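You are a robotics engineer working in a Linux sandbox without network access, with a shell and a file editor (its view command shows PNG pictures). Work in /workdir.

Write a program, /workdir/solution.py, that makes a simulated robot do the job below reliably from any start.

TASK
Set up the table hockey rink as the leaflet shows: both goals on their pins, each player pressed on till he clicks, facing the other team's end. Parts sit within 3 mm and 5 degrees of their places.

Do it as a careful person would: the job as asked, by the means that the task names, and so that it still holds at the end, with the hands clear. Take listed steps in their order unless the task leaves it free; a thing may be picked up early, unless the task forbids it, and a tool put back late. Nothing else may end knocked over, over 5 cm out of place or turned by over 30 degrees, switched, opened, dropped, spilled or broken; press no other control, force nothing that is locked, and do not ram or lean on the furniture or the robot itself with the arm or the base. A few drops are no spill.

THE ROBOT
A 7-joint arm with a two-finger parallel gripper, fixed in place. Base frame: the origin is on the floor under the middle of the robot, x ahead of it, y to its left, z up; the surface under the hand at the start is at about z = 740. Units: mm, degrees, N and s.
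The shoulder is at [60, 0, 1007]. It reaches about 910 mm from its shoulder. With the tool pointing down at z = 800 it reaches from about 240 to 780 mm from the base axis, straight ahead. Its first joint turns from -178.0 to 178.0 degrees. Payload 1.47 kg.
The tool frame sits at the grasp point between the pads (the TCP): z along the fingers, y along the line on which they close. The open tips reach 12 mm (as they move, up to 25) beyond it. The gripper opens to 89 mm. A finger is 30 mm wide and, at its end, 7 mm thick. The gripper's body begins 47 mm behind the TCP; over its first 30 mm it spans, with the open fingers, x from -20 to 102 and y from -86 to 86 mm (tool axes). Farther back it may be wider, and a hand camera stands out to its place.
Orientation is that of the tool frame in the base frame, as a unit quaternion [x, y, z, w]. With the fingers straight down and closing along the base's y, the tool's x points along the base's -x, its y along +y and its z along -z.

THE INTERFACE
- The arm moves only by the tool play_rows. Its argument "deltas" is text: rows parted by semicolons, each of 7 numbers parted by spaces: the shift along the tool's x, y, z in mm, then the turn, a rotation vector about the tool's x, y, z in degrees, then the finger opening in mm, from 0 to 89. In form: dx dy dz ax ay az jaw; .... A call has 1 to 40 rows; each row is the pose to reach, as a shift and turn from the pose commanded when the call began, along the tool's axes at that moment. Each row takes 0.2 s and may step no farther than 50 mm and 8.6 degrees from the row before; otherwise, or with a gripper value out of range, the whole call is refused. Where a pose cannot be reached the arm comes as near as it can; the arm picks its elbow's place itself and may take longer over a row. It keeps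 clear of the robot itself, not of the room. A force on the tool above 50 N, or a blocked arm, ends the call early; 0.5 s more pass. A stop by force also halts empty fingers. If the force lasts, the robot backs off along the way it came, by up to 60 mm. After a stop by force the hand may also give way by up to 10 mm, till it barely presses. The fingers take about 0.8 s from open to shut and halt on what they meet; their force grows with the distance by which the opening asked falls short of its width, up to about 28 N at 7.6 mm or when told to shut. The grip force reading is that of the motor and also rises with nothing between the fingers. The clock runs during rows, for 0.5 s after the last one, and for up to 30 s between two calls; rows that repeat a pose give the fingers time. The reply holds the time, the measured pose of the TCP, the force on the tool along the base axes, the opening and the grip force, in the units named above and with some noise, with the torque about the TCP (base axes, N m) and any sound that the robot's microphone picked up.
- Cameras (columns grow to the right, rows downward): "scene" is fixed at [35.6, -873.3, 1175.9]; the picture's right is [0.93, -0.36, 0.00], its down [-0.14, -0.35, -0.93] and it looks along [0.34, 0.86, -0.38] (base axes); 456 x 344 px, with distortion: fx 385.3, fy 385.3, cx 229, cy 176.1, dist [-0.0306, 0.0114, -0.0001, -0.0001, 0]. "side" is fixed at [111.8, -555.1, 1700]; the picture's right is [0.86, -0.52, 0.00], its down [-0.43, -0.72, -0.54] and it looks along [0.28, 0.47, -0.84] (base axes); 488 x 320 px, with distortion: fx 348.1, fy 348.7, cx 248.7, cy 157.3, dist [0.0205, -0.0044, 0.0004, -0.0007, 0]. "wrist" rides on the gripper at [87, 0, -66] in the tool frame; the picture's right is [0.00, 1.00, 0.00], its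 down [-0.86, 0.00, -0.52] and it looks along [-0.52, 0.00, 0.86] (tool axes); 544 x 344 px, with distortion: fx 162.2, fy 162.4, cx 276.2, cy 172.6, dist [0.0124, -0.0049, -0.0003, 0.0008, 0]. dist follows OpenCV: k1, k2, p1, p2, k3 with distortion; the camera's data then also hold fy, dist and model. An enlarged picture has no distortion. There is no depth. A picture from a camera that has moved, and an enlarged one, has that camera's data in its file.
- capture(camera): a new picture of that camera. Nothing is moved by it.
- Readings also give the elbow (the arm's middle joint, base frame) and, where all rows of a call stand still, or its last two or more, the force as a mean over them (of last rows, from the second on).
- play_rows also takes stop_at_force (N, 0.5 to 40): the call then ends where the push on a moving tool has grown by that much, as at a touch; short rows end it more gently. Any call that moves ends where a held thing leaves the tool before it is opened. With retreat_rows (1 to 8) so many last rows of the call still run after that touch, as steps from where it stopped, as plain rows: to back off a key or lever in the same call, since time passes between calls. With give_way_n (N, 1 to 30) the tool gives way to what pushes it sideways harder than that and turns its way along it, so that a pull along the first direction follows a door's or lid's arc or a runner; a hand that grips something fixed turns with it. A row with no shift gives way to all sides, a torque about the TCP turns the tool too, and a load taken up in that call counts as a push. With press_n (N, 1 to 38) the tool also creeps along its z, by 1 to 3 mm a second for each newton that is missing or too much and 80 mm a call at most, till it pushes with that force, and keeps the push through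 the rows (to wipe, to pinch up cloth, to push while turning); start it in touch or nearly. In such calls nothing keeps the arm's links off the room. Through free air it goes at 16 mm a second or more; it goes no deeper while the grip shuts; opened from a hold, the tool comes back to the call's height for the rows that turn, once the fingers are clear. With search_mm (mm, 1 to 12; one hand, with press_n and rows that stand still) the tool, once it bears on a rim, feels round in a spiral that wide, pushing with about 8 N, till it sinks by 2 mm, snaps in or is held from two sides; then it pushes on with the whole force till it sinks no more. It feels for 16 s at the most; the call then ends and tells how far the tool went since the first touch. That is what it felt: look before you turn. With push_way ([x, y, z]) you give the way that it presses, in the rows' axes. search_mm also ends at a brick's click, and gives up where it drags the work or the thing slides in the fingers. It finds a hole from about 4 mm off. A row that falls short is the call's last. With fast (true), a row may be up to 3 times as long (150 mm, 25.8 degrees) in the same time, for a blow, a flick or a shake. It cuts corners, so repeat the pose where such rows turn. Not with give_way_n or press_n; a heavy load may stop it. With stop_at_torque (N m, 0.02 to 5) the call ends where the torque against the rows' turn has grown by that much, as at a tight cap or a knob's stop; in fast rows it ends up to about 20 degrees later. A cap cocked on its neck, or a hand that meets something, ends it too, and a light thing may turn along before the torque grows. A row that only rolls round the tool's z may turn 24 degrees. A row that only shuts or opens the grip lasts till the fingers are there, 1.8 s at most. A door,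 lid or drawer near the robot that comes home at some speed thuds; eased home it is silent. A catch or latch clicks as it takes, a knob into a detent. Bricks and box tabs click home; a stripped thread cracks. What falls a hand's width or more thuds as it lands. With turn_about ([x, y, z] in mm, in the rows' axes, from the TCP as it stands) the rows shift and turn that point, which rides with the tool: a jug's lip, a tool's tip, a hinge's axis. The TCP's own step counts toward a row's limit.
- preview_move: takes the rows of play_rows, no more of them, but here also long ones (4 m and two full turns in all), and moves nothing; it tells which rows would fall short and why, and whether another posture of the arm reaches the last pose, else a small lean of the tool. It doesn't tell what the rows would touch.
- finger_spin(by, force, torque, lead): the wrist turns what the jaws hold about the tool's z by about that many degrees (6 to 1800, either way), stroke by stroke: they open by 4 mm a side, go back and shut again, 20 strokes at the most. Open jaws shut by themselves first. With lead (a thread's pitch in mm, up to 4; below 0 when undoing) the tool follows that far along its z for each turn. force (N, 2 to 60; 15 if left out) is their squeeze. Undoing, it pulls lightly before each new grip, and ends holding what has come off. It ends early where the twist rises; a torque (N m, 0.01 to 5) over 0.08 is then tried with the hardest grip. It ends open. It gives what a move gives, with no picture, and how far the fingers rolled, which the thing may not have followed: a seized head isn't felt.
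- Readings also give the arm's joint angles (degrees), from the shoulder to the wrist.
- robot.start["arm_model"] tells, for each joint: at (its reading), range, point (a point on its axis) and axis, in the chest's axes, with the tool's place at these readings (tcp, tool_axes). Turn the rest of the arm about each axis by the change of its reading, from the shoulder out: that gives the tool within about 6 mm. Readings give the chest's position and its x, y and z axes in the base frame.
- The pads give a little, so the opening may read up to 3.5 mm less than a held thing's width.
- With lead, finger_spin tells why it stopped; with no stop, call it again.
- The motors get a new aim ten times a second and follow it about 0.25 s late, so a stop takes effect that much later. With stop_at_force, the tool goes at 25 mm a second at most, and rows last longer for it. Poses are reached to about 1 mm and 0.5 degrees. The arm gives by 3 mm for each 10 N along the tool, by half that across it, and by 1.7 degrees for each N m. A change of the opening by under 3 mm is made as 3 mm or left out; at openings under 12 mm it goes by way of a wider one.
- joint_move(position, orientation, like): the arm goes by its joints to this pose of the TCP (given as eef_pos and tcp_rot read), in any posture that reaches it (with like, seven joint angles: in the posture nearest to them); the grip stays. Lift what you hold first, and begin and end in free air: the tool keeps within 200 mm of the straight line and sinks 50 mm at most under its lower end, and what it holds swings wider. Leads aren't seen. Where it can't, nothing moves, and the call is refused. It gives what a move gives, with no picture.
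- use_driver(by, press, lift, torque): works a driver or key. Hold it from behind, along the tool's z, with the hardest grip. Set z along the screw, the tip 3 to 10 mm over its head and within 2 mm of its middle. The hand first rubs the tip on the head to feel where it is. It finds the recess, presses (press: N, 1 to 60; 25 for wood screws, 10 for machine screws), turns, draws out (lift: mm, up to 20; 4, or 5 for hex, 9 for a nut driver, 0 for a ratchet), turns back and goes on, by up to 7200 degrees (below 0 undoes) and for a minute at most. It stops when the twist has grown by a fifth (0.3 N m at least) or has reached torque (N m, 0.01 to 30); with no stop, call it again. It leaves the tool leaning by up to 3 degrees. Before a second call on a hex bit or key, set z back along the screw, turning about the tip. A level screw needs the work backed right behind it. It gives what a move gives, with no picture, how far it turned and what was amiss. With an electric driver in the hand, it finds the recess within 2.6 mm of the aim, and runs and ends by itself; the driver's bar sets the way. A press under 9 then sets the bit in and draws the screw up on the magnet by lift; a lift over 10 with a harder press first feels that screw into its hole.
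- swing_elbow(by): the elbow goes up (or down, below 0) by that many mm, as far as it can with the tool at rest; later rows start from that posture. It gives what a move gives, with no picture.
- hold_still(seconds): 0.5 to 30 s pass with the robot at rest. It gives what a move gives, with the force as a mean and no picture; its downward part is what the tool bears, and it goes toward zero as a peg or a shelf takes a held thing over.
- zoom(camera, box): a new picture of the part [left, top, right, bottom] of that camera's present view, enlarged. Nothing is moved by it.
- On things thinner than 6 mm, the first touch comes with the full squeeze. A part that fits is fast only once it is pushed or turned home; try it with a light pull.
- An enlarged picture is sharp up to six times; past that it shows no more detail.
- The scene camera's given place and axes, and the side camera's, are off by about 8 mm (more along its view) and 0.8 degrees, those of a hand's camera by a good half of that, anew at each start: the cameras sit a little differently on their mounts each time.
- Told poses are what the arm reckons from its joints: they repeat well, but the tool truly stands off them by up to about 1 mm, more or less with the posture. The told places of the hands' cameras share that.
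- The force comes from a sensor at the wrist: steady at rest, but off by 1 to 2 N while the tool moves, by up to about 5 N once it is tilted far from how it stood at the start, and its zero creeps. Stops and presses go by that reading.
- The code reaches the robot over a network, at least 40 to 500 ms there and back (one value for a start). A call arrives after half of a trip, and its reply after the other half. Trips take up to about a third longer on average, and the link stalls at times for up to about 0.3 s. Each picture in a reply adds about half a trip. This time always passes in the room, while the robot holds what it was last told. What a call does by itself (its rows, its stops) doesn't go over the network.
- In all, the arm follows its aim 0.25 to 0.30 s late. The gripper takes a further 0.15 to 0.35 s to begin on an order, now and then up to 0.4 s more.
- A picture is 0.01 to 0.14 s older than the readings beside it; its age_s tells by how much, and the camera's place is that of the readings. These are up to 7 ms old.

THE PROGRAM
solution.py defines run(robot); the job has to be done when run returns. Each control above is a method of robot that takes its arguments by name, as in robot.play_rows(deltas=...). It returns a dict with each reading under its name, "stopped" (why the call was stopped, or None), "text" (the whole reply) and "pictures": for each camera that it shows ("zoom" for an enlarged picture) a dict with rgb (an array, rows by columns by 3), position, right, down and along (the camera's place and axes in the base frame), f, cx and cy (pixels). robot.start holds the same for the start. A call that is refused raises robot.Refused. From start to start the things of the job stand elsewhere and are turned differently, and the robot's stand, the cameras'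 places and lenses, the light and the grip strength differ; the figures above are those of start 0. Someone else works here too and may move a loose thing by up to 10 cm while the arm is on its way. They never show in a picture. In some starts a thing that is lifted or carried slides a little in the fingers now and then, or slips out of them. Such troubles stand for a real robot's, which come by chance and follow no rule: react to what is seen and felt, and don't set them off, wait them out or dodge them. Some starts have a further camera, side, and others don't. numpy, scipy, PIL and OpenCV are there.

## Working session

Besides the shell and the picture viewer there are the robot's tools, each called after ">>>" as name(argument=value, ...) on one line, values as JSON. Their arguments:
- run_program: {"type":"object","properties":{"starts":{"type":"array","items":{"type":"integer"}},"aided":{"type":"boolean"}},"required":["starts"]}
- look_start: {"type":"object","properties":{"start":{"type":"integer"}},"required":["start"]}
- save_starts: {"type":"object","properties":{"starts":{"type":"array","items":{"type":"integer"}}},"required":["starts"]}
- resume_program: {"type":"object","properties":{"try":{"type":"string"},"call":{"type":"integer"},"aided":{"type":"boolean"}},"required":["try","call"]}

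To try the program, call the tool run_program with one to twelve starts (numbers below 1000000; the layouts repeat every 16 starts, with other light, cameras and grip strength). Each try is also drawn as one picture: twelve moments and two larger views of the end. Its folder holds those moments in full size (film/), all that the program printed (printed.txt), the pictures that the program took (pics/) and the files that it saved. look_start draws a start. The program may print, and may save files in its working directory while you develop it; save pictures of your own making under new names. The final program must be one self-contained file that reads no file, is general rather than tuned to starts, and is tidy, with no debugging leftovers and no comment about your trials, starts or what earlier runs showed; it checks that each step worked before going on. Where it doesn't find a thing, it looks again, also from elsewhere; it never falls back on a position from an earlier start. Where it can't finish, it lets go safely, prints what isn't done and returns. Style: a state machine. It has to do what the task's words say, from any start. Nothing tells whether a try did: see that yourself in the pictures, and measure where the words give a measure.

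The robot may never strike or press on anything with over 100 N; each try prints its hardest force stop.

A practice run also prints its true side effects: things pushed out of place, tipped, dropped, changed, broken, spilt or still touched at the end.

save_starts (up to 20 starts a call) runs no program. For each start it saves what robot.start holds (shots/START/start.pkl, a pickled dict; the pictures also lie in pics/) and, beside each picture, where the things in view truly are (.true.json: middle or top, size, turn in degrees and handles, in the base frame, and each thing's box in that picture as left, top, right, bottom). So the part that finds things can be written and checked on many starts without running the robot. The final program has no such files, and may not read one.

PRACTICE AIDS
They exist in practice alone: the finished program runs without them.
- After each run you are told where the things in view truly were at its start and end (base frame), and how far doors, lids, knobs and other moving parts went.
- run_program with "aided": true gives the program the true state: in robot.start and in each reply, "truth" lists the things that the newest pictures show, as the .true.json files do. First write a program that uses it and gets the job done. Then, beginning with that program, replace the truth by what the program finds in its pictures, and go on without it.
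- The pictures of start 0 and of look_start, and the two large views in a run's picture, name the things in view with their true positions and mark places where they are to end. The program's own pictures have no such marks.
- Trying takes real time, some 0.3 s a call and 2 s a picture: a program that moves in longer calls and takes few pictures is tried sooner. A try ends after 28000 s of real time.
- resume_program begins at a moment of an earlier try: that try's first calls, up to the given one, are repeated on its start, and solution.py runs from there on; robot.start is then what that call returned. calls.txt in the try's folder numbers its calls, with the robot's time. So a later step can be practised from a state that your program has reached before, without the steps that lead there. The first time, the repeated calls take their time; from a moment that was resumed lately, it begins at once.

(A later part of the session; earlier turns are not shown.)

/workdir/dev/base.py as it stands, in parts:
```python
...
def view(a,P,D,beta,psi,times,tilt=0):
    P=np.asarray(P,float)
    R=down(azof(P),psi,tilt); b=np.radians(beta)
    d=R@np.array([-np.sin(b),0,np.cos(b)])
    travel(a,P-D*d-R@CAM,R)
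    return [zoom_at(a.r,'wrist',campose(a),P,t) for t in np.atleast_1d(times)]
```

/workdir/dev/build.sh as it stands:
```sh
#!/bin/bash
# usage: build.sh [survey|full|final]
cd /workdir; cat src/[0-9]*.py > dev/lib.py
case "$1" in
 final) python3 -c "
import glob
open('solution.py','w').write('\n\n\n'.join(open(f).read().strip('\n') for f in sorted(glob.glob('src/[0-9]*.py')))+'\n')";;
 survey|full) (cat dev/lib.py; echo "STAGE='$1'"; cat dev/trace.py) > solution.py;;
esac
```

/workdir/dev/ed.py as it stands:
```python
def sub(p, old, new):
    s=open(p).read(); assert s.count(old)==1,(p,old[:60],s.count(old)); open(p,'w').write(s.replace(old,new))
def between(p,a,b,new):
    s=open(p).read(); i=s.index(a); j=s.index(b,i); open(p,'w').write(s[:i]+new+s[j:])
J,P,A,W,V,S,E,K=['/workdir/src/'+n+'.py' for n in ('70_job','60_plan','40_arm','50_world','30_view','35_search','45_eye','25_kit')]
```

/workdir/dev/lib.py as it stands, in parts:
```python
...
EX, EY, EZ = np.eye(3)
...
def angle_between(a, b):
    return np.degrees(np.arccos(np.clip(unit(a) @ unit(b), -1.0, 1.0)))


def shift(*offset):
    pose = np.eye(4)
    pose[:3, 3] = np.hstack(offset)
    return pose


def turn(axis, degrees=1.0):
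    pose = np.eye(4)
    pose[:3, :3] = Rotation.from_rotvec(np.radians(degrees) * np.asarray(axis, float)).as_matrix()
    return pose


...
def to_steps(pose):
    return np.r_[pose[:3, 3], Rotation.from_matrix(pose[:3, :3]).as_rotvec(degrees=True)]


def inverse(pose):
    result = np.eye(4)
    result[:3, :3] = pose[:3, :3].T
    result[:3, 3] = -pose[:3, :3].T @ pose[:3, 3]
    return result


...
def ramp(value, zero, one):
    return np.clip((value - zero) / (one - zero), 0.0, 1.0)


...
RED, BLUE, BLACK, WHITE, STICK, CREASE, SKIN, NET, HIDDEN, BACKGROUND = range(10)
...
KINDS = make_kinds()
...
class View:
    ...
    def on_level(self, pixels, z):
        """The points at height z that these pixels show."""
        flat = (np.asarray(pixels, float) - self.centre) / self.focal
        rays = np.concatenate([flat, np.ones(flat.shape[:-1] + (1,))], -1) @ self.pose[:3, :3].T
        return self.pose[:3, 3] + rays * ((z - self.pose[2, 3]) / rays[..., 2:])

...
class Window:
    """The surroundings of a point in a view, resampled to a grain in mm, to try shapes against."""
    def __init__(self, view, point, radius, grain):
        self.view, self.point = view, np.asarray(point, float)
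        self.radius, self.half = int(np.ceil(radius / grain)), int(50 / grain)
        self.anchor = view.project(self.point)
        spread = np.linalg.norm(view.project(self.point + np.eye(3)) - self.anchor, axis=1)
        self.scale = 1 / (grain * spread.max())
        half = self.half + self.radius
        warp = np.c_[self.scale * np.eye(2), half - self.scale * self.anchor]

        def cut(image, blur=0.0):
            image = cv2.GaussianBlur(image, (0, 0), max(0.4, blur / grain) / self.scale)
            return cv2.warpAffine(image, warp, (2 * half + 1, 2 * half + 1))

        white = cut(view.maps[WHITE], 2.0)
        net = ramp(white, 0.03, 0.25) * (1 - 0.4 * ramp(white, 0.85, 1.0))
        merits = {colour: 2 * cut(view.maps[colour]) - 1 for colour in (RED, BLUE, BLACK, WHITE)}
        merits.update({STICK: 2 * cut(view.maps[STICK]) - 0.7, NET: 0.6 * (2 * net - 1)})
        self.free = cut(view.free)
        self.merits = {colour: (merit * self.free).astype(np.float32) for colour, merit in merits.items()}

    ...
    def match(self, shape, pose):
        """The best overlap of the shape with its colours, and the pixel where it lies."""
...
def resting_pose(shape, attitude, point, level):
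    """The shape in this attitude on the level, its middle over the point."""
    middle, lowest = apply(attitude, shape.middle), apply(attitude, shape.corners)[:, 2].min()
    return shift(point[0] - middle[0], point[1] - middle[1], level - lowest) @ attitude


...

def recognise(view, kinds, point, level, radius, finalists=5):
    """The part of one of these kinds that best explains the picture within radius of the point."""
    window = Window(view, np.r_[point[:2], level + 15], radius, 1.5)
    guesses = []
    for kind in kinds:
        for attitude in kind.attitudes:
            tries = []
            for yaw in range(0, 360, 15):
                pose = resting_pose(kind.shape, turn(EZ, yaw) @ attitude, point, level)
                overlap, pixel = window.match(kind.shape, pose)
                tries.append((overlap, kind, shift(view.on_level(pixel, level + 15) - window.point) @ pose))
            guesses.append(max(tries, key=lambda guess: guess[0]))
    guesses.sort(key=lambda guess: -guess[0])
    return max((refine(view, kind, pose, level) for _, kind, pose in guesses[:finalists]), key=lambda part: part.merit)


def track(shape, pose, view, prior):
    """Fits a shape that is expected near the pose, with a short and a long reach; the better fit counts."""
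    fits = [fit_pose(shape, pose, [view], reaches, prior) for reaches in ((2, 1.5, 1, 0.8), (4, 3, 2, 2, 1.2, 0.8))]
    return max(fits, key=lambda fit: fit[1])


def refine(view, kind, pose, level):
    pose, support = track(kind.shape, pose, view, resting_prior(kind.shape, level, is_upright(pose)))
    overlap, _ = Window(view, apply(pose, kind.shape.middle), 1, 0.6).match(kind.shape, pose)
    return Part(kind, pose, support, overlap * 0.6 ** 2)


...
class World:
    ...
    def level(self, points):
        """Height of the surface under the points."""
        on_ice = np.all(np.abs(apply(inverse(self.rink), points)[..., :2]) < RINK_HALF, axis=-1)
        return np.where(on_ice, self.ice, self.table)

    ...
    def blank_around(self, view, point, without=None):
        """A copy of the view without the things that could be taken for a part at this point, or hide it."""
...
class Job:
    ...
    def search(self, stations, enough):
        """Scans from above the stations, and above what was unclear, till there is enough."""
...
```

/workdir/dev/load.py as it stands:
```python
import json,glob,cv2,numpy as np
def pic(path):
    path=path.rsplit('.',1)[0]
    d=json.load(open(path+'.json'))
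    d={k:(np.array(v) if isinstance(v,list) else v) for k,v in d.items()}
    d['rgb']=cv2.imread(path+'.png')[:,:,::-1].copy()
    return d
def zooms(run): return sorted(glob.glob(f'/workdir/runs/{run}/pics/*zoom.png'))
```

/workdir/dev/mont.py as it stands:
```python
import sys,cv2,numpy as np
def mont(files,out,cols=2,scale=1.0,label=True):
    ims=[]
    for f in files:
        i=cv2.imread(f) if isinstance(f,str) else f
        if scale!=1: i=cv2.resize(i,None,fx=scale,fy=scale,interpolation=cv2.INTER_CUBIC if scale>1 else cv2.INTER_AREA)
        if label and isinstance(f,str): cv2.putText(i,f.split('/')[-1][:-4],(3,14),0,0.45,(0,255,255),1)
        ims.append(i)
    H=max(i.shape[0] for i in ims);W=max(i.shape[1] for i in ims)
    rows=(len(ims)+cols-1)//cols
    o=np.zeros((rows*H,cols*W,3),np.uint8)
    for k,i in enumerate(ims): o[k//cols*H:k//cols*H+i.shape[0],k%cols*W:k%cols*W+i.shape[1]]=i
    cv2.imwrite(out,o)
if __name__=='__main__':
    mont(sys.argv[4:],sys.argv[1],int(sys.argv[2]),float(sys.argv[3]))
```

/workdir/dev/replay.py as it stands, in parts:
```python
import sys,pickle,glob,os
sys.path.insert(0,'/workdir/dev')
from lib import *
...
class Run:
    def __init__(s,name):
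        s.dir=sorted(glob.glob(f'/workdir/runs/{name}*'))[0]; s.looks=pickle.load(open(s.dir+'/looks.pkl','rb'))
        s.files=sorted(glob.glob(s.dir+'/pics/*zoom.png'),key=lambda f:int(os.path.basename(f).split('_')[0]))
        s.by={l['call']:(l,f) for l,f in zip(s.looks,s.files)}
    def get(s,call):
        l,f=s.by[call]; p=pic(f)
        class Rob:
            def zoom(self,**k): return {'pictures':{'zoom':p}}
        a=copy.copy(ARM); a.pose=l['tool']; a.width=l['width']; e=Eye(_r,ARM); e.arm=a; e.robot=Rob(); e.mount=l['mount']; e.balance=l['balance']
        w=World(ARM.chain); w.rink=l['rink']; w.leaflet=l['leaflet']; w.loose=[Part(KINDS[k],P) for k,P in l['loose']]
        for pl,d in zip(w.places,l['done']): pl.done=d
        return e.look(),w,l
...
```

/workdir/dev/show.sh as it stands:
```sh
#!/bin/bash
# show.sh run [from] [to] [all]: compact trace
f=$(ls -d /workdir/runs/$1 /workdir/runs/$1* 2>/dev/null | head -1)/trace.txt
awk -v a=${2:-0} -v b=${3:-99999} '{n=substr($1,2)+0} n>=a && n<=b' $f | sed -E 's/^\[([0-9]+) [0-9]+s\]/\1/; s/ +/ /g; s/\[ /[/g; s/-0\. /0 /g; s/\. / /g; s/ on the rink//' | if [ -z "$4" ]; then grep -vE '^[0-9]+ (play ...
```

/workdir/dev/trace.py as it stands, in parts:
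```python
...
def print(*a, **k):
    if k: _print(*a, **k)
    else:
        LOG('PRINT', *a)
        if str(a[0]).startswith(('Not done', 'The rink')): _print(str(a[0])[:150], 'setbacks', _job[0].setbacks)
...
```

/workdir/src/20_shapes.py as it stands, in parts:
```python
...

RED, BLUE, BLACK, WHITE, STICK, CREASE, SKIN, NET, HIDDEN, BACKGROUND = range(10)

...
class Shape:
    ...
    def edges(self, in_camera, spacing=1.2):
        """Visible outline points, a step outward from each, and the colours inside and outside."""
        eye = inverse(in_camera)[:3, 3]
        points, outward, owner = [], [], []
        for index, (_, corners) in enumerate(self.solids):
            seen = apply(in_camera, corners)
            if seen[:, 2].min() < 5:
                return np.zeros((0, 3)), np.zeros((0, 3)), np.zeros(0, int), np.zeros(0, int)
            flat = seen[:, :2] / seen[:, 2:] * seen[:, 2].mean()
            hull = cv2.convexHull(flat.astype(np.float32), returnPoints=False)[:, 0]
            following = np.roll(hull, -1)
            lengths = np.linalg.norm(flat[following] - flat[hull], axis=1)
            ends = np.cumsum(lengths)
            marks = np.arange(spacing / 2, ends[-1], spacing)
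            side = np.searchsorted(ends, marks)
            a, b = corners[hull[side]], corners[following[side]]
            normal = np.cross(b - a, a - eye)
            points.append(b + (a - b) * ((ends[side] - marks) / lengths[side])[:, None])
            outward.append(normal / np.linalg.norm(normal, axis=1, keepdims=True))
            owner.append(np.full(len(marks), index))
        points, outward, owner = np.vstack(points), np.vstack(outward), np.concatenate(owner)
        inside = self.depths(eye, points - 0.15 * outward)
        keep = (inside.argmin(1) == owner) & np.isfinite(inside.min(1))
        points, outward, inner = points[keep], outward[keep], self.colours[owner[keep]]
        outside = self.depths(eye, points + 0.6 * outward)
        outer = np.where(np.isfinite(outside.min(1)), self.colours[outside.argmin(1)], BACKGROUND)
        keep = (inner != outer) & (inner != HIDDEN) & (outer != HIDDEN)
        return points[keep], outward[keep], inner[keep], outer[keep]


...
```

```bash
cd /workdir && ls runs/012_start1 | head -20; for n in 0 1 2 3 4 5 6 7 8 9 10 11; do echo "== $n: swings $(grep -c ' swing ' runs/012_start$n/trace.txt)"; grep -B1 ' swing ' runs/012_start$n/trace.txt | grep -oE '^\[[0-9]+|(play_|swing|joint) \[[^]]*\]|q \[[^]]*\]' | paste -sd' ' | sed -E 's/ +/ /g; s/\[([0-9]+) play_/\n\1 play/g' | cut -c1-200 | head -12; done
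```

```text
calls.txt
end.pkl
film
film.png
looks.pkl
pics
printed.txt
solution.py
start.pkl
trace.txt
== 0: swings 16

97 play [541.4 94.1 853.4] q [-102, -60, 122, 98, -12, 76, 116] [98 swing [541.6 94. 853.5] q [-124, -44, 152, 96, -36, 85, 133] 
147 play [ 258.2 -156.1 823.8] q [-156, 42, 116, 159, -43, 63, 23] [148 swing [ 258.3 -156.2 823.8] q [-170, 30, 130, 161, -30, 54, 12] 
156 play [494.9 -39.9 855.5] q [-106, -44, 128, 126, -45, 65, 141] [157 swing [495.2 -40.2 856. ] q [-134, -31, 158, 123, -61, 80, 151] 
164 play [496.3 -57.2 884. ] q [-93, 31, 91, 129, -37, 58, 17] [165 swing [496.8 -57.8 883.8] q [-92, 9, 85, 130, -11, 49, -2] 
213 play [555.9 167. 859.3] q [-49, 48, 52, 110, 36, 59, -118] [214 swing [555.8 167.2 859.5] q [-26, 36, 25, 108, 55, 72, -129] 
331 play [333.9 475.3 820.7] q [25, 52, 50, 81, -30, 83, 31] [332 swing [333.8 474.9 821.2] q [49, 41, 13, 83, -4, 77, 15] 
348 play [400.5 64.5 883.3] q [-47, -30, 56, 148, 31, 54, 134] [349 swing [400.4 64.7 883. ] q [-17, -19, 28, 149, 12, 49, 150] 
399 play [402.5 173.2 855. ] q [-53, -33, 110, 142, -43, 53, 132] [400 swing [402.4 174.1 855.8] q [-91, -14, 148, 140, -61, 70, 145] 
416 play [361.1 143.9 898. ] q [-84, 54, 117, 148, -50, 71, -19] [417 swing [361. 144.3 897.7] q [-140, 23, 166, 152, -8, 50, -54] 
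450 play [ 297.2 -402.9 823.3] q [-175, -42, 101, 127, 70, 67, 53] [451 swing [ 297.4 -403. 823.5] q [-175, -42, 101, 127, 70, 67, 53] 
459 play [ 355.4 -110. 857.4] q [-65, -96, 104, 152, 42, 58, 71] [460 swing [ 355.7 -110. 857.3] q [-76, -44, 98, 154, -25, 50, 123] 
== 1: swings 2

15 play [ 572.1 11.4 1035.6] q [-59, -29, 58, 135, 46, 29, -28] [16 swing [ 571.8 11.4 1035.5] q [-25, -18, 26, 138, 12, 21, -4] 
158 play [540.1 111.3 856.8] q [-46, 64, 50, 87, 20, 90, -124] [159 swing [540. 111.3 857.3] q [-24, 52, 18, 84, 43, 101, -138]
== 2: swings 15

15 play [ 535.8 161.1 1033.8] q [-40, -33, 59, 137, 34, 27, -4] [16 swing [ 535.4 160.9 1033.6] q [-18, -22, 38, 139, 2, 22, 19] 
28 play [363. 103.3 951.7] q [-96, 60, 118, 141, -33, 77, -72] [29 swing [363.1 102.7 950.9] q [-145, 26, 155, 143, 7, 66, -110] 
33 play [ 374.3 -184.3 951.4] q [-159, 48, 133, 152, -47, 54, 35] [34 swing [ 374.3 -184.3 951.3] q [-172, 40, 143, 154, -34, 46, 26] 
41 play [ 723.8 -230.7 837. ] q [-176, -76, 107, 45, 68, 88, -111] [42 swing [ 723.8 -230.9 837.2] q [-176, -76, 107, 45, 68, 88, -111] 
50 play [542.9 -38.2 887.7] q [-111, -60, 86, 116, 61, 80, -137] [51 swing [543. -38.6 888.5] q [-148, -10, 143, 121, 7, 51, -101] 
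70 play [591.7 618.8 821.2] q [-110, -68, 139, 62, 91, 35, -71] [71 swing [591.4 619. 821.4] q [-119, -63, 160, 63, 73, 25, -69] 
79 play [450.5 319.6 853.3] q [-63, -38, 113, 126, -17, 37, 102] [80 swing [451.3 319.6 854. ] q [-111, -18, 165, 122, -54, 53, 126] 
111 play [ 469.5 -209.5 822.6] q [-162, -37, 126, 107, 31, 75, -14] [112 swing [ 469.8 -209.2 822.9] q [-172, -31, 138, 108, 23, 71, -8] 
137 play [530.3 315.7 900.3] q [-91, -51, 103, 96, 52, 76, 90] [138 swing [530.8 315.8 901.9] q [-142, -22, 175, 100, 3, 58, 119] 
183 play [597.2 125.7 859.8] q [-103, -89, 99, 77, 17, 86, 96] [184 swing [597.8 125.3 860.7] q [-139, -54, 170, 74, -47, 98, 133] 
248 play [484.3 266.9 884.9] q [-78, -52, 93, 113, 56, 74, 131] [249 swing [484.3 266.5 884.1] q [-109, -15, 139, 117, 12, 52, 159] 
== 3: swings 14

23 play [307.2 239.6 950. ] q [-7, -44, 45, 148, 36, 62, -29] [24 swing [307.4 239.8 949.8] q [19, -33, 24, 150, 16, 54, -13] 
27 play [ 249.7 -190. 938.3] q [-11, -46, -42, 152, -12, 69, -95] [28 swing [ 249.7 -190.2 938.2] q [-42, -35, -15, 152, 9, 69, -115] 
56 play [391.2 -60.1 871.5] q [49, -32, -58, 150, -34, 54, -137] [57 swing [390.9 -59.8 871.2] q [26, -21, -36, 151, -17, 48, -150] 
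125 play [ 447.5 -213. 855.7] q [56, 98, -82, 101, 21, 85, 96] [126 swing [ 447.4 -213.8 856.1] q [8, 44, -13, 98, -45, 100, 147] 
177 play [294.6 -44.4 878. ] q [31, -58, -57, 162, -30, 67, -87] [178 swing [294.4 -44.5 878. ] q [-6, -36, -19, 163, 6, 60, -118] 
374 play [ 517. -133.9 854. ] q [109, -74, -115, 73, -9, 104, -109] [375 swing [ 517.1 -133.1 854.7] q [137, -54, -165, 72, 27, 109, -135] 
459 play [ 252. -189.4 937. ] q [18, -76, -59, 149, -40, 85, -67] [460 swing [ 251.9 -189.9 937. ] q [-50, -33, -7, 152, 14, 69, -120] 
492 play [171.1 326.8 940.9] q [28, -43, 40, 153, 36, 53, -28] [493 swing [171. 327. 940.8] q [51, -35, 20, 155, 17, 46, -13] 
533 play [ 251.3 -189.6 938.2] q [0, -54, -50, 152, -21, 72, -86] [534 swing [ 251.4 -189.2 938. ] q [-34, -36, -21, 152, 5, 68, -111] 
566 play [171.6 326.5 941.8] q [30, -42, 38, 154, 34, 52, -26] [567 swing [172.1 326.4 941.7] q [56, -34, 15, 155, 12, 46, -9] 
598 play [-278.4 -571.7 878.3] q [-83, 41, -47, 94, 42, 43, -25] [599 swing [-278.1 -572.1 879. ] q [-109, 31, -14, 96, 11, 36, -7] 
== 4: swings 10

22 play [318.1 278.1 947.8] q [-1, -40, 45, 151, 41, 48, -30] [23 swing [318.1 278.1 947.9] q [45, -29, 2, 153, 2, 38, -1] 
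169 play [584.3 124. 857.2] q [-61, 81, 76, 97, -10, 67, -98] [170 swing [584.5 124.1 858.2] q [-25, 44, 20, 94, 48, 82, -134] 
276 play [563.8 -66.4 856.9] q [120, -80, -113, 65, -6, 104, -109] [277 swing [563. -68.1 854.6] q [139, -62, -156, 64, 27, 109, -130] 
333 play [252. 300.3 822.7] q [134, -42, -75, 156, -80, 54, -79] [334 swing [252.4 301. 822.5] q [105, -16, -48, 159, -60, 28, -90] 
343 play [ 410.7 -198.6 857. ] q [68, -51, -118, 118, 14, 73, -116] [344 swing [ 410.6 -198.8 857.5] q [114, -29, -170, 115, 44, 89, -140] 
352 play [ 414.9 -182.5 884.8] q [61, 64, -104, 133, 62, 82, 120] [353 swing [ 415.6 -183. 884.2] q [102, 10, -130, 138, 10, 49, 158] 
418 play [ 523.4 -454.9 826.2] q [-22, 65, -51, 54, 44, 88, -10] [419 swing [ 524.4 -453.4 827. ] q [-32, 57, -25, 56, 22, 81, -2] 
428 play [403.5 -52.2 858.1] q [69, -36, -117, 144, 44, 62, -148] [429 swing [403.8 -52.4 858.5] q [99, -20, -146, 142, 59, 77, -159] 
435 play [410.1 -36.7 885.2] q [94, 59, -109, 143, 56, 76, -31] [436 swing [410.2 -36.7 885.3] q [139, 19, -145, 148, 14, 50, 2] 
469 play [558.6 -77.6 858.7] q [53, 96, -90, 74, 28, 101, 90] [470 swing [559.3 -77.9 859.9] q [27, 55, -25, 74, -28, 102, 128]
== 5: swings 6

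26 play [324.6 48.6 960.1] q [-105, 78, 124, 146, -39, 89, -64] [27 swing [324.5 49.4 959.7] q [-169, 36, 168, 150, 10, 73, -115] 
31 play [ 326. -242.6 961. ] q [-164, 56, 130, 151, -52, 62, 39] [32 swing [ 326.1 -242.5 960.9] q [-172, 50, 134, 152, -46, 56, 34] 
38 play [ 550.1 -261.7 959.9] q [-103, 26, 82, 116, -38, 47, 26] [39 swing [ 549.7 -262.2 960. ] q [-84, 9, 58, 118, -13, 40, 8] 
43 play [603.9 425.8 901. ] q [1, 47, 53, 84, -47, 52, 25] [44 swing [604. 425.6 901.8] q [28, 35, 13, 86, -10, 42, 6] 
95 play [419.3 -44.4 873.5] q [76, -58, -74, 142, -58, 74, -114] [96 swing [419.1 -43.6 873. ] q [34, -17, -41, 147, -15, 47, -147] 
424 play [449.8 10.5 900.1] q [76, -32, -70, 138, -35, 59, -59] [425 swing [449.7 10.8 900.5] q [44, -14, -42, 140, -12, 51, -77]
== 6: swings 3

11 play [456.5 301.9 914. ] q [-25, 34, 78, 110, -44, 74, -46] [12 swing [456.7 302.3 913.5] q [-11, 18, 57, 112, -28, 64, -57] 
14 play [495.3 250.3 890.4] q [-37, 39, 64, 107, -1, 64, -106] [15 swing [495.5 250.5 890.6] q [-12, 24, 33, 106, 21, 68, -122] 
17 play [ 392.5 356. 1034.7] q [-12, -36, 54, 139, 55, 34, -37] [18 swing [ 392. 355.7 1033.6] q [26, -22, 21, 143, 16, 21, -10]
== 7: swings 6

11 play [462.8 343.9 914.4] q [-8, 30, 63, 103, -38, 71, -52] [12 swing [462.6 343.9 914. ] q [30, 17, 15, 105, -16, 62, -66] 
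19 play [204.8 689.4 954.6] q [46, 45, 50, 75, -41, 58, 20] [20 swing [205. 689.4 954.8] q [63, 36, 22, 77, -17, 52, 9] 
153 play [304.4 450.7 854.8] q [11, 71, 49, 70, 16, 100, -121] [154 swing [304.3 451.2 855.7] q [31, 61, 14, 68, 42, 110, -135] 
352 play [350.6 586.4 856.9] q [-5, 92, 81, 93, -23, 43, -77] [353 swing [350.6 587.1 857.4] q [44, 46, 2, 88, 77, 72, -127] 
372 play [376.4 497.6 898.9] q [101, 43, -60, 90, 38, 71, 81] [373 swing [376.7 497.5 899.3] q [80, 30, -28, 91, 15, 64, 95] 
619 play [429.4 387.4 900.2] q [-17, 52, 83, 104, -53, 76, -53] [620 swing [428.9 387.1 900.4] q [11, 20, 39, 107, -15, 58, -77]
== 8: swings 3

13 play [541.7 170. 889.9] q [-52, 53, 75, 104, -17, 67, -94] [14 swing [541.6 169.4 890. ] q [-25, 27, 37, 104, 18, 67, -119] 
16 play [ 448.9 296.5 1033.7] q [-21, -32, 51, 137, 59, 38, -54] [17 swing [ 448.9 296.2 1033.9] q [20, -21, 16, 141, 29, 24, -34] 
206 play [391. 478.7 857.5] q [2, 68, 54, 76, 14, 80, -114] [207 swing [391.2 478.5 857.1] q [26, 55, 14, 73, 47, 92, -130]
== 9: swings 16

15 play [ 578.1 162.7 1033.6] q [-59, -35, 74, 129, 40, 29, -7] [16 swing [ 577.7 162.9 1034.1] q [-25, -12, 43, 131, -13, 23, 31] 
27 play [354.8 153.2 967. ] q [-101, 48, 137, 148, -37, 67, 30] [28 swing [354.7 153.5 967. ] q [-140, 35, 169, 150, -8, 56, 6] 
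32 play [ 398.9 -180.6 955.4] q [-158, 42, 133, 149, -42, 50, 31] [33 swing [ 399. -180.4 955.3] q [-169, 36, 142, 150, -32, 44, 24] 
41 play [ 697.5 -196. 837.4] q [-170, -56, 134, 68, 39, 70, -57] [42 swing [ 697.4 -195.9 838.1] q [-173, -54, 140, 69, 34, 69, -55] 
74 play [657.1 445.7 950.8] q [-110, -57, 118, 66, 58, 61, -24] [75 swing [656.7 445.7 951.2] q [-140, -41, 175, 70, 5, 47, -2] 
84 play [656.8 448.7 951.6] q [-111, -57, 119, 65, 56, 61, -24] [85 swing [656.4 448.8 951.6] q [-126, -44, 152, 68, 24, 50, -12] 
94 play [656.9 446.2 951.5] q [-111, -56, 120, 66, 55, 60, -24] [95 swing [657.8 445.8 952. ] q [-129, -43, 157, 69, 20, 49, -10] 
104 play [656.9 449. 952.6] q [-111, -56, 121, 65, 54, 60, -23] [105 swing [656.8 449. 952.7] q [-128, -44, 157, 68, 20, 50, -10] 
114 play [657.3 448.1 951.9] q [-111, -56, 121, 65, 55, 60, -23] [115 swing [657.3 448.3 952. ] q [-129, -43, 158, 68, 20, 49, -10] 
119 play [661.9 441.7 955.9] q [-118, -56, 126, 56, 48, 67, -18] [120 swing [662.7 440.5 955.9] q [-134, -47, 161, 58, 16, 59, -7] 
129 play [657.7 447.2 951.7] q [-111, -56, 120, 65, 56, 62, -24] [130 swing [657.3 448.2 952.7] q [-128, -44, 155, 67, 22, 50, -11] 
== 10: swings 6

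11 play [506.1 250.8 913.3] q [-25, 29, 68, 108, -39, 71, -51] [12 swing [506.2 250.8 912.4] q [0, 16, 36, 109, -21, 63, -62] 
16 play [ 437.3 314.3 1034.7] q [-16, -31, 50, 138, 57, 36, -50] [17 swing [ 437. 314. 1034.8] q [19, -21, 20, 141, 30, 24, -31] 
81 play [170.4 700.3 837.8] q [63, 70, 52, 42, -48, 82, -37] [82 swing [170.5 700.2 837. ] q [78, 61, 8, 45, -8, 74, -48] 
171 play [ 22.4 557.6 823.9] q [62, 47, 52, 91, -52, 79, -31] [172 swing [ 22.2 557.2 824.2] q [88, 35, 15, 94, -28, 66, -44] 
410 play [390.3 248.4 857.4] q [131, -60, -112, 118, 6, 69, -117] [411 swing [390.7 248.1 857.2] q [175, -30, -163, 115, 44, 86, -146] 
483 play [504.8 142.3 858.3] q [99, 42, -60, 125, -37, 53, 125] [484 swing [505. 142.1 858.3] q [63, 25, -21, 122, -60, 71, 139]
== 11: swings 7

23 play [336.7 252.8 955.4] q [-7, -44, 46, 151, 43, 51, -32] [24 swing [336.8 252.9 955.2] q [21, -33, 21, 153, 18, 41, -14] 
112 play [470. 21.2 857.8] q [111, -62, -124, 103, 13, 88, -126] [113 swing [470.2 21.5 858.3] q [143, -43, -164, 100, 38, 102, -147] 
162 play [ 403.9 -505.4 823. ] q [-8, 59, -61, 85, 32, 64, -97] [163 swing [ 404.2 -505.9 823.8] q [-29, 42, -26, 87, -3, 58, -77] 
239 play [598.1 -39.3 883.8] q [56, 50, -78, 104, 51, 73, 130] [240 swing [598.1 -39.6 884.7] q [28, 22, -36, 107, 16, 56, 152] 
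386 play [ 415.7 -227. 858.2] q [66, -65, -111, 110, 0, 77, -114] [387 swing [ 416.2 -228. 858.5] q [104, -35, -158, 107, 37, 90, -144] 
419 play [547. 329.6 955.3] q [149, -71, -78, 105, -81, 83, 43] [420 swing [548.4 329.6 955.8] q [162, -20, -123, 110, -25, 43, 17] 
482 play [576.8 436.4 822.7] q [65, 59, -45, 64, 40, 71, -17] [483 swing [576.7 436.2 822.8] q [52, 52, -20, 66, 17, 64, -8]
```

```bash
cd /workdir && dev/show.sh 012_start6 66 100 | cut -c1-150; grep -hE '== take' runs/012_start*/trace.txt | sed -E 's/.*== take (.*) at .* on the rink (seat|stand up|bring nearer).*lean([0-9]+).*/\1 \2 \3/' | sed -E 's/(red|blue) //' | sort | uniq -c
```

```text
69 == inspect
70 fit inspect [0.6 0 -0.7 0 -0.3 0.4] 0.81
70 PRINT goal at (180, -0): set
70 == choose
70 == approach goal at (-180, 0) bring nearer tw-29 lean30 op48 c9.5
72 look_again True [-0.3 0.4 0.1 -0.1 0.5 0.1]
73 scan 9 loose [[73.0, -260.0, 755.0], [286.0, -390.0, 755.0], [324.0, -409.0, 755.0]]
73 == take goal at (-180, 0) bring nearer tw-29 lean30 op48 c9.5
78 load 0.61 [0.6 -0.6 0.7 -0.2 0 -0.4] w 38.1
78 == set_down
80 load 0.49 [-1 0.1 5.2 -0.9 -12.2 1.8] w 37.7
83 PRINT set_down: the part does not reach the ice
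83 SETBACK in set_down the part does not reach the ice
83 == recover
85 load 0.5 [4.1 -3.3 0.2 -2 13.8 4.8] w 37.7
85 == set_down
87 load 0.44 [-12.3 5.8 10.8 2.8 -2.8 -5.6] w 37.7
90 PRINT set_down: the part does not reach the ice
90 SETBACK in set_down the part does not reach the ice
90 == recover
92 load 0.45 [-0.3 0 -0.1 -0.5 0.7 -0.3] w 37.7
92 == set_down
94 load 0.48 [-0.1 0.2 0.4 0.1 -0.5 0.1] w 37.7
97 PRINT set_down: the part does not reach the ice
97 SETBACK in set_down the part does not reach the ice
97 == recover
99 load 0.46 [0.6 0.1 -0.3 -0.1 0 -0.3] w 37.7
99 == set_down
      5 goal bring nearer 15
      3 goal bring nearer 30
      2 goal bring nearer 45
     11 goal bring nearer 60
     23 goal seat 0
      1 goalie bring nearer 0
      1 goalie bring nearer 30
     20 goalie seat 0
      6 goalie stand up 10
     13 goalie stand up 20
      1 goalie stand up 28
      1 skater bring nearer 0
      2 skater bring nearer 15
     56 skater seat 0
     12 skater stand up 10
     44 skater stand up 20
      2 skater stand up 28
```

```bash
cd /workdir && cat > /tmp/st.py <<'EOF'
import re,glob,numpy as np
np.set_printoptions(precision=1,suppress=True,linewidth=170)
rows=[]; yaws=[]; clicks=[]; la=[]
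for f in sorted(glob.glob('runs/012_start*/trace.txt')):
    state=None; purpose=None; kind=None; lastdown=False; n=f.split('/')[1]
    for l in open(f):
        m=re.search(r'== (\w+)(.*)',l)
        if m:
            prev=state; state=m[1]
            if state=='take': purpose=re.search(r'rink (seat|stand up|bring nearer)',l)[1]; kind=m[2].split(' at')[0].split()[-1]
        m=re.search(r'load ([\d.]+) \[(.*?)\] w ([\d.]+)',l)
        if m: rows.append((n,state,purpose,kind,float(m[1]),np.array(m[2].split(),float)))
        if 'snap' in l or 'click' in l:
            F=np.array(re.search(r'F \[(.*?)\]',l)[1].split(),float); clicks.append((state,kind,F[2]))
        m=re.search(r'look_again (\w+) \[(.*?)\]',l)
        if m: la.append((m[1],np.array(m[2].split(),float)))
import collections
g=collections.defaultdict(list)
for r in rows:
    if r[0]!='012_start6' or r[3]!='goal': g[r[1:4]].append(np.r_[r[4],r[5]])
for k,v in sorted(g.items()):
    v=np.array(v); print(k,len(v),'sup',np.percentile(v[:,0],[0,10,50]).round(2).tolist(),'rms',np.sqrt((v[:,1:]**2).mean(0)),'max',np.abs(v[:,1:]).max(0))
for s in ('seat','press_in_grip','press_on_head'):
    print(s,np.sort([c[2] for c in clicks if c[0]==s]))
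print('look_again false',sum(a=='False' for a,_ in la),len(la)); print(np.sort(np.abs([b[5] for a,b in la]))[-20:])
EOF
python3 /tmp/st.py
```

```text
('carry_to_pins', 'seat', 'goal') 22 sup [0.5, 0.52, 0.64] rms [0.7 0.4 1.4 0.6 1.2 0.6] max [2.2 0.9 4.5 1.4 4.5 1.4]
('carry_to_pins', 'seat', 'goalie') 20 sup [0.47, 0.48, 0.59] rms [0.8 0.4 0.6 0.3 0.5 0.5] max [1.8 1.3 1.5 0.8 0.9 1.1]
('carry_to_pins', 'seat', 'skater') 56 sup [0.52, 0.66, 0.72] rms [0.7 0.4 0.8 0.7 0.4 0.8] max [1.9 1.2 3.6 3.4 1.2 3.5]
('seat', 'seat', 'goal') 30 sup [0.44, 0.53, 0.66] rms [0.5 0.4 0.6 0.4 0.7 0.3] max [1.6 1.3 1.5 0.8 2.6 0.8]
('seat', 'seat', 'goalie') 20 sup [0.37, 0.39, 0.55] rms [0.5 0.3 0.6 0.2 0.3 0.3] max [1.3 0.6 1.  0.6 0.7 0.8]
('seat', 'seat', 'skater') 61 sup [0.52, 0.64, 0.72] rms [0.4 0.2 0.5 0.1 0.2 0.8] max [1.4 0.6 1.3 0.3 0.6 5.7]
('set_down', 'bring nearer', 'goal') 9 sup [0.45, 0.52, 0.58] rms [0.6 0.4 1.8 0.8 2.1 0.5] max [1.3 0.8 3.1 1.6 4.3 0.9]
('set_down', 'bring nearer', 'goalie') 2 sup [0.49, 0.49, 0.5] rms [0.3 0.2 0.  2.3 0.5 0.7] max [0.4 0.3 0.  2.8 0.6 1. ]
('set_down', 'bring nearer', 'skater') 3 sup [0.45, 0.47, 0.55] rms [0.5 0.5 0.4 0.8 0.2 0.3] max [0.8 0.8 0.6 1.1 0.3 0.5]
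('set_down', 'seat', 'goal') 1 sup [0.77, 0.77, 0.77] rms [1.1 0.8 0.3 0.4 0.6 0.1] max [1.1 0.8 0.3 0.4 0.6 0.1]
('set_down', 'stand up', 'goalie') 20 sup [0.28, 0.32, 0.46] rms [2.1 1.5 1.2 2.6 1.8 1. ] max [5.6 4.9 2.7 8.2 5.5 3.6]
('set_down', 'stand up', 'skater') 57 sup [0.25, 0.37, 0.51] rms [1.2 1.2 2.  3.2 1.  1.5] max [ 5.1  3.8  8.8 10.   2.5  5.2]
('take', 'bring nearer', 'goal') 9 sup [0.62, 0.63, 0.77] rms [2.3 1.1 2.8 0.3 1.  0.3] max [6.4 1.8 8.2 0.5 1.7 0.7]
('take', 'bring nearer', 'goalie') 2 sup [0.38, 0.4, 0.46] rms [2.6 4.  0.6 9.2 1.8 8.7] max [ 3.2  5.5  0.9 10.5  2.4 11.7]
('take', 'bring nearer', 'skater') 3 sup [0.53, 0.56, 0.69] rms [1.  1.1 0.3 1.9 0.3 4. ] max [1.3 1.8 0.5 2.6 0.5 5.2]
('take', 'seat', 'goal') 22 sup [0.58, 0.59, 0.64] rms [0.8 0.7 0.9 0.6 1.5 0.6] max [1.6 1.7 2.3 1.7 5.4 1.9]
('take', 'seat', 'goalie') 20 sup [0.46, 0.5, 0.58] rms [0.5 0.7 0.5 0.7 0.4 0.3] max [1.  1.5 1.1 1.4 0.8 0.8]
('take', 'seat', 'skater') 56 sup [0.55, 0.62, 0.7] rms [0.5 0.9 0.5 0.9 0.4 0.3] max [1.4 2.4 1.1 2.6 0.9 0.6]
('take', 'stand up', 'goalie') 20 sup [0.14, 0.27, 0.44] rms [1.4 1.3 1.3 1.2 0.8 1.1] max [3.  3.  2.9 2.6 1.9 2.3]
('take', 'stand up', 'skater') 58 sup [0.26, 0.31, 0.44] rms [1.1 1.9 1.2 3.6 1.4 5.4] max [ 3.6  4.2  2.7  9.6  3.7 14.7]
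seat []
press_in_grip [14.9 16.  16.  16.6 16.8 17.  17.2 17.3 17.5 17.7 17.9 18.1 18.7 18.7 18.8 19.2 20.3]
press_on_head [19.  20.5 20.7 20.8 20.8 20.9 21.2 21.4 21.9 22.1 22.3 22.8 22.8 23.  23.1 23.4 23.4 24.1 24.1 24.2 24.2 24.2 24.5 24.7 24.8 24.8 25.  25.4 25.6 25.9 26.2 26.4 26.7
 26.7 26.9 27.  27.2 27.3 27.7 27.8 27.9 28.1 28.1 28.1 28.1 28.2 28.2 28.5 28.8 29.1 29.1 29.4 29.4 29.5 31.1 31.2 31.4 32.4 33.7]
look_again false 9 235
[ 7.4  7.5  7.7  8.   8.5 10.1 10.7 12.  12.8 12.9 17.8 18.2 19.  20.2 20.5 20.7 21.  21.1 21.1 21.6]
```

```bash
cd /workdir/dev && cat > /tmp/tg.py <<'EOF'
import sys; sys.path.insert(0,'/workdir/dev')
from replay import *
import lib
shape=KINDS['goal'].shape
class Frame:
    """goal without net edges"""
    def __init__(s,mode): s.mode=mode; s.middle=shape.middle
    def edges(s,c):
        p,o,i,u=shape.edges(c)
        k=(i!=NET) if s.mode==1 else (i!=NET)&(u!=NET) if s.mode==2 else ~((i==NET)&(u==BACKGROUND))
        return p[k],o[k],i[k],u[k]
models={'all':shape,'noNetInner':Frame(1),'noNet':Frame(2),'noNetBg':Frame(3)}
res={k:[] for k in models}
for n in range(12):
    r=Run(f'012_start{n}' if n!=1 else '012_start1'); 
    r.dir=f'/workdir/runs/012_start{n}'; r.looks=pickle.load(open(r.dir+'/looks.pkl','rb'))
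    r.files=sorted(glob.glob(r.dir+'/pics/*zoom.png'),key=lambda f:int(os.path.basename(f).split('_')[0])); r.by={l['call']:(l,f) for l,f in zip(r.looks,r.files)}
    groups=[]; cur=[]
    for l in r.looks:
        if l['load'] and l['load'][0]=='goal': cur.append(l)
        elif cur: groups.append(cur); cur=[]
    if cur: groups.append(cur)
    for g in groups:
        g=g[:6]; guess=g[0]['load'][1]; views=[(l,r.get(l['call'])[0]) for l in g]
        views=[(l,v) for l,v in views if v.focal>250]
        line=f"{n} {g[0]['call']} lean{angle_between(g[0]['tool'][:3,2],-EZ):.0f}"
        for name,m in models.items():
            out=[]
            for l,v in views:
                prior=lambda pose: to_steps(inverse(l['tool'])@pose@inverse(guess))*(0.1,0.2,0.1,0.2,0.1,0.2)
                p,s=track(m,l['tool']@guess,v,prior); out.append(np.r_[to_steps(inverse(guess)@inverse(l['tool'])@p),s])
            out=np.array(out); d=np.ptp(out[:,:6],axis=0); res[name].append(np.r_[d,out[:,6].min()])
            line+=f" | {np.linalg.norm(d[:3]):.1f} {np.linalg.norm(d[3:]):.1f} s{out[:,6].min():.2f}"
        print(line,flush=True)
for k,v in res.items(): print(k,np.median(v,0).round(2).tolist(),np.max(v,0))
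EOF
python3 /tmp/tg.py
```

```text
0 47 lean0 | 1.4 0.7 s0.50 | 1.1 0.2 s0.55 | 0.9 0.7 s0.76 | 1.2 1.3 s0.59
0 71 lean0 | 1.4 1.7 s0.64 | 0.7 0.2 s0.84 | 0.7 0.2 s0.86 | 0.7 0.3 s0.78
1 48 lean15 | 2.5 1.6 s0.61 | 1.0 0.4 s0.74 | 1.0 0.4 s0.74 | 1.0 0.4 s0.69
1 64 lean0 | 1.1 4.4 s0.67 | 0.3 0.8 s0.82 | 0.6 0.8 s0.84 | 0.5 1.1 s0.78
1 90 lean0 | 1.1 2.5 s0.59 | 0.6 0.7 s0.78 | 0.8 1.4 s0.81 | 0.6 0.9 s0.71
2 49 lean0 | 0.7 1.0 s0.63 | 0.7 0.3 s0.84 | 0.7 0.2 s0.93 | 0.7 0.1 s0.81
2 78 lean45 | 0.7 0.2 s0.36 | 0.3 0.3 s0.47 | 0.3 0.3 s0.47 | 0.3 0.3 s0.47
2 94 lean0 | 0.6 2.1 s0.62 | 0.5 1.0 s0.82 | 0.5 1.0 s0.79 | 0.4 0.9 s0.74
3 47 lean15 | 0.2 0.4 s0.58 | 0.3 0.4 s0.71 | 0.3 0.5 s0.73 | 0.3 0.5 s0.75
3 64 lean0 | 2.0 1.0 s0.48 | 1.6 1.5 s0.64 | 0.9 1.3 s0.74 | 1.7 1.5 s0.57
3 90 lean0 | 5.0 1.6 s0.78 | 4.8 1.6 s0.88 | 5.2 2.7 s0.79 | 5.0 1.5 s0.83
4 47 lean0 | 0.7 0.6 s0.54 | 0.6 0.3 s0.68 | 0.5 0.1 s0.73 | 0.7 0.5 s0.67
4 72 lean15 | 5.7 4.6 s0.67 | 0.8 0.9 s0.75 | 0.8 1.0 s0.77 | 0.8 0.8 s0.77
4 87 lean0 | 1.1 1.3 s0.58 | 0.4 0.6 s0.78 | 0.5 0.5 s0.79 | 0.5 0.5 s0.69
5 54 lean0 | 0.7 0.6 s0.69 | 0.9 0.4 s0.86 | 0.9 0.2 s0.80 | 0.9 0.3 s0.78
5 84 lean15 | 1.6 1.0 s0.54 | 0.9 0.8 s0.78 | 0.8 0.6 s0.79 | 1.0 0.8 s0.77
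5 105 lean0 | 0.8 0.7 s0.63 | 0.7 0.4 s0.83 | 0.8 0.5 s0.80 | 0.8 0.5 s0.78
6 49 lean0 | 1.5 2.0 s0.69 | 0.5 0.6 s0.84 | 0.2 0.6 s0.80 | 0.2 0.4 s0.80
6 78 lean30 | 4.9 1.3 s0.31 | 1.3 1.4 s0.49 | 1.3 1.3 s0.49 | 1.6 1.3 s0.47
7 47 lean0 | 1.3 1.1 s0.60 | 1.1 0.4 s0.67 | 1.1 0.3 s0.90 | 1.1 0.2 s0.69
7 77 lean0 | 2.6 6.4 s0.64 | 1.1 1.8 s0.92 | 1.1 1.8 s0.92 | 1.4 3.0 s0.74
7 128 lean0 | 4.8 1.6 s0.51 | 4.3 1.8 s0.62 | 4.0 0.5 s0.78 | 3.6 0.5 s0.59
8 50 lean15 | 4.4 3.3 s0.64 | 0.9 0.8 s0.75 | 1.0 0.7 s0.77 | 0.9 0.9 s0.64
8 66 lean0 | 0.4 0.3 s0.58 | 0.5 0.4 s0.73 | 0.4 0.2 s0.86 | 0.6 0.2 s0.68
8 92 lean30 | 4.4 3.1 s0.58 | 1.0 0.7 s0.89 | 1.0 0.7 s0.89 | 1.2 0.9 s0.78
8 108 lean0 | 0.6 0.5 s0.59 | 0.6 0.5 s0.78 | 1.0 0.8 s0.77 | 0.6 0.4 s0.71
9 49 lean0 | 0.6 0.9 s0.61 | 0.9 1.0 s0.78 | 0.6 0.9 s0.74 | 0.9 1.0 s0.73
10 47 lean30 | 2.7 1.6 s0.44 | 1.9 1.5 s0.52 | 1.9 1.5 s0.51 | 1.4 0.7 s0.60
10 62 lean0 | 1.6 0.5 s0.56 | 1.5 0.8 s0.75 | 1.5 1.0 s0.74 | 1.5 0.9 s0.71
10 89 lean0 | 0.4 0.1 s0.73 | 0.5 0.2 s0.90 | 0.4 0.1 s0.90 | 0.6 0.3 s0.88
11 46 lean0 | 0.6 0.3 s0.64 | 0.5 0.3 s0.88 | 0.5 0.1 s0.88 | 0.4 0.2 s0.72
11 70 lean45 | 7.3 3.0 s0.48 | 0.4 0.2 s0.93 | 0.4 0.2 s0.93 | 0.4 0.2 s0.93
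11 86 lean0 | 0.3 0.5 s0.62 | 0.2 0.5 s0.81 | 0.2 0.8 s0.79 | 0.2 0.5 s0.71
all [0.46, 0.28, 0.72, 0.44, 0.48, 0.35, 0.6] [2.1 4.8 7.3 4.6 6.4 2.9 0.8]
noNetInner [0.53, 0.24, 0.28, 0.29, 0.12, 0.21, 0.78] [1.8 0.7 4.8 0.8 1.8 0.6 0.9]
noNet [0.58, 0.25, 0.28, 0.22, 0.3, 0.18, 0.79] [1.8 0.7 5.1 1.1 2.7 0.7 0.9]
noNetBg [0.51, 0.29, 0.35, 0.32, 0.21, 0.19, 0.72] [1.5 0.9 5.  0.9 3.  0.7 0.9]
```

```bash
cd /workdir/dev && python3 - <<'EOF'
from ed import *
sub('/workdir/src/20_shapes.py',"keep = (inner != outer) & (inner != HIDDEN) & (outer != HIDDEN)","keep = (inner != outer) & (inner != NET)")
sub('/workdir/src/20_shapes.py',"RED, BLUE, BLACK, WHITE, STICK, CREASE, SKIN, NET, HIDDEN, BACKGROUND = range(10)","RED, BLUE, BLACK, WHITE, STICK, CREASE, SKIN, NET, BACKGROUND = range(9)")
sub('replay.py',"s.dir=sorted(glob.glob(f'/workdir/runs/{name}*'))[0];","s.dir=sorted(glob.glob(f'/workdir/runs/{name}*'),key=len)[0];")
EOF
grep -n HIDDEN ../src/*; ./build.sh full; cat > /tmp/tm.py <<'EOF'
import sys; sys.path.insert(0,'/workdir/dev')
from replay import *
import re
ims=[]
for n,calls in ((3,[364,66+0]),(6,[70]),(7,[]),(10,[]),(5,[]),(8,[]),(2,[])):
    r=Run(f'012_start{n}')
    t=open(r.dir+'/trace.txt').read()
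    cs=[int(m[1]) for m in re.finditer(r'\[(\d+) \d+s\] identify .*goal \[.* OK',t)][:1]+[int(m[1]) for m in re.finditer(r'\[(\d+) \d+s\] fit inspect',t)][:1]
    for c in cs:
        v,w,l=r.get(c); mmpp=np.linalg.norm(v.pose[:3,3]-v.on_level(v.size/2,w.ice))/v.focal
        grey=v.rgb.mean(2); mesh=np.abs(grey-cv2.GaussianBlur(grey,(0,0),1.5/mmpp))/(grey+30); mesh=cv2.GaussianBlur(mesh,(0,0),2/mmpp)
        im=v.rgb[:,:,::-1].clip(0,255).astype(np.uint8); m=cv2.applyColorMap((mesh/0.1*255).clip(0,255).astype(np.uint8),cv2.COLORMAP_JET)
        ims.append(cv2.resize(np.vstack([im,m]),None,fx=0.5,fy=0.5))
mont(ims[:12],'/workdir/v/a.png',6)
EOF
python3 /tmp/tm.py
```

```text
(no output)
```

View /workdir/v/a.png

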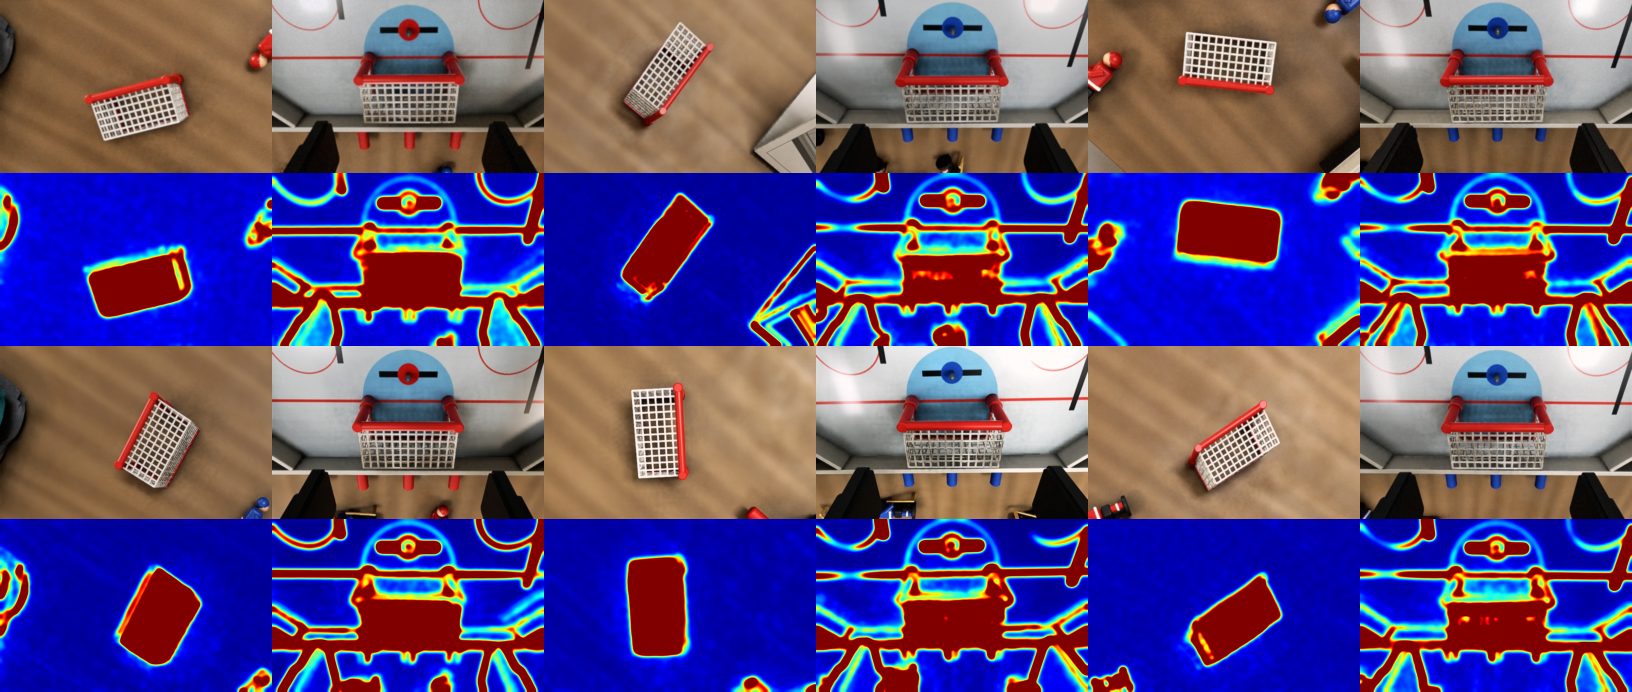

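```bash
cd /workdir/dev && python3 - <<'EOF'
from ed import *
sub(S,"""        white = cut(view.maps[WHITE], 2.0)
        net = ramp(white, 0.03, 0.25) * (1 - 0.4 * ramp(white, 0.85, 1.0))
""","""        grey = view.rgb.mean(2)
        mesh = np.abs(grey - cv2.GaussianBlur(grey, (0, 0), 1.5 / grain / self.scale)) / (grey + 30)
        net = ramp(cut(view.maps[WHITE], 2.0), 0.03, 0.25) * ramp(cut(mesh, 2.0), 0.03, 0.08)
""")
between(S,"def recognise(","def track(",'''def recognise(view, kinds, point, level, radius, finalists=3):
    """The part of one of these kinds that best explains the picture within radius of the point."""
    window = Window(view, np.r_[point[:2], level + 15], radius, 1.5)

    def best_guess(shape, attitude):
        poses = [resting_pose(shape, turn(EZ, yaw) @ attitude, point, level) for yaw in range(0, 360, 15)]
        (overlap, pixel), pose = max(((window.match(shape, pose), pose) for pose in poses), key=lambda entry: entry[0][0])
        return overlap, shift(view.on_level(pixel, level + 15) - window.point) @ pose

    parts = []
    for kind in kinds:
        guesses = sorted((best_guess(kind.shape, attitude) for attitude in kind.attitudes), key=lambda guess: -guess[0])
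        parts += [refine(view, kind, pose, level) for _, pose in guesses[:finalists]]
    return max(parts, key=lambda part: part.merit)


''')
EOF
./build.sh full; nproc; cat > tid.py <<'EOF'
"""Re-runs recognise on all identify pictures of a batch."""
from replay import *
import re,time
from multiprocessing import Pool
def one(d):
    r=Run(os.path.basename(d)); out=[]
    for m in list(re.finditer(r'\[(\d+) \d+s\] identify \[(.*?)\] (.*?) \[(.*?)\] up\[(.*?)\] x\[(.*?)\] s([\d.]+) o(-?\d+) (\w+)',open(d+'/trace.txt').read()))[:18]:
        v,w,l=r.get(int(m[1])); p=np.array(m[2].split(),float); col=BLUE if 'blue' in m[3] else RED
        part=recognise(w.blank_around(v,p),[k for k in KINDS.values() if k.colour==col],p,float(w.level(p)),30)
        dist=np.linalg.norm(part.middle-np.array(m[4].split(),float)); dx=angle_between(part.pose[:3,0],eval(m[6]))
        same=part.kind.name==m[3] and dist<4 and dx<12 and part.trusted==(m[9]=='OK')
        out.append((same,part.kind.name,part.support,part.overlap,part.trusted))
        if not same: print(d[-7:],m[1],'was',m[3],m[7],m[8],m[9],'now',part.kind.name,f'{part.support:.2f} {part.overlap:.0f}',part.trusted,f'd{dist:.0f} a{dx:.0f}',flush=True)
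    return out
if __name__=='__main__':
    o=sum(Pool(4).map(one,sorted(glob.glob(f'/workdir/runs/{sys.argv[1]}*'))),[])
    print(len(o),sum(x[0] for x in o))
    for k in KINDS: print(k,np.percentile([x[2] for x in o if x[1]==k and x[4]],[0,10,50]).round(2).tolist(),np.percentile([x[3] for x in o if x[1]==k and x[4]],[0,10,50]))
EOF
OMP_NUM_THREADS=1 python3 tid.py 012
```

```text
2
_start1 38 was goal 0.83 1675 OK now goal 0.46 1432 True d5 a64
_start5 20 was goal 0.95 1820 OK now goal 0.60 1468 True d7 a90
_start5 34 was goal 0.35 1958 NO now goal 0.55 1743 True d15 a100
_start3 364 was goal 0.08 788 NO now red skater 0.74 316 True d26 a92
_start9 169 was blue skater 0.27 244 NO now blue skater 0.19 227 False d10 a24
_start9 171 was blue skater 0.17 319 NO now blue skater 0.20 278 False d12 a52
_start9 173 was blue goalie 0.13 -213 NO now blue skater 0.14 -934 False d7 a45
_start9 184 was blue skater 0.17 140 NO now blue skater 0.18 144 False d6 a7
_start9 185 was blue skater 0.22 120 NO now blue skater 0.18 138 False d5 a9
140 131
goal [0.46, 0.54, 0.88] [1431.9 1639.2 1836.3]
red goalie [0.56, 0.58, 0.67] [380.9 497.4 744.5]
red skater [0.6, 0.62, 0.72] [316.3 473.7 631.3]
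blue goalie [0.59, 0.68, 0.75] [299.3 618.9 666.8]
blue skater [0.6, 0.63, 0.75] [344.1 400.  547.3]
```

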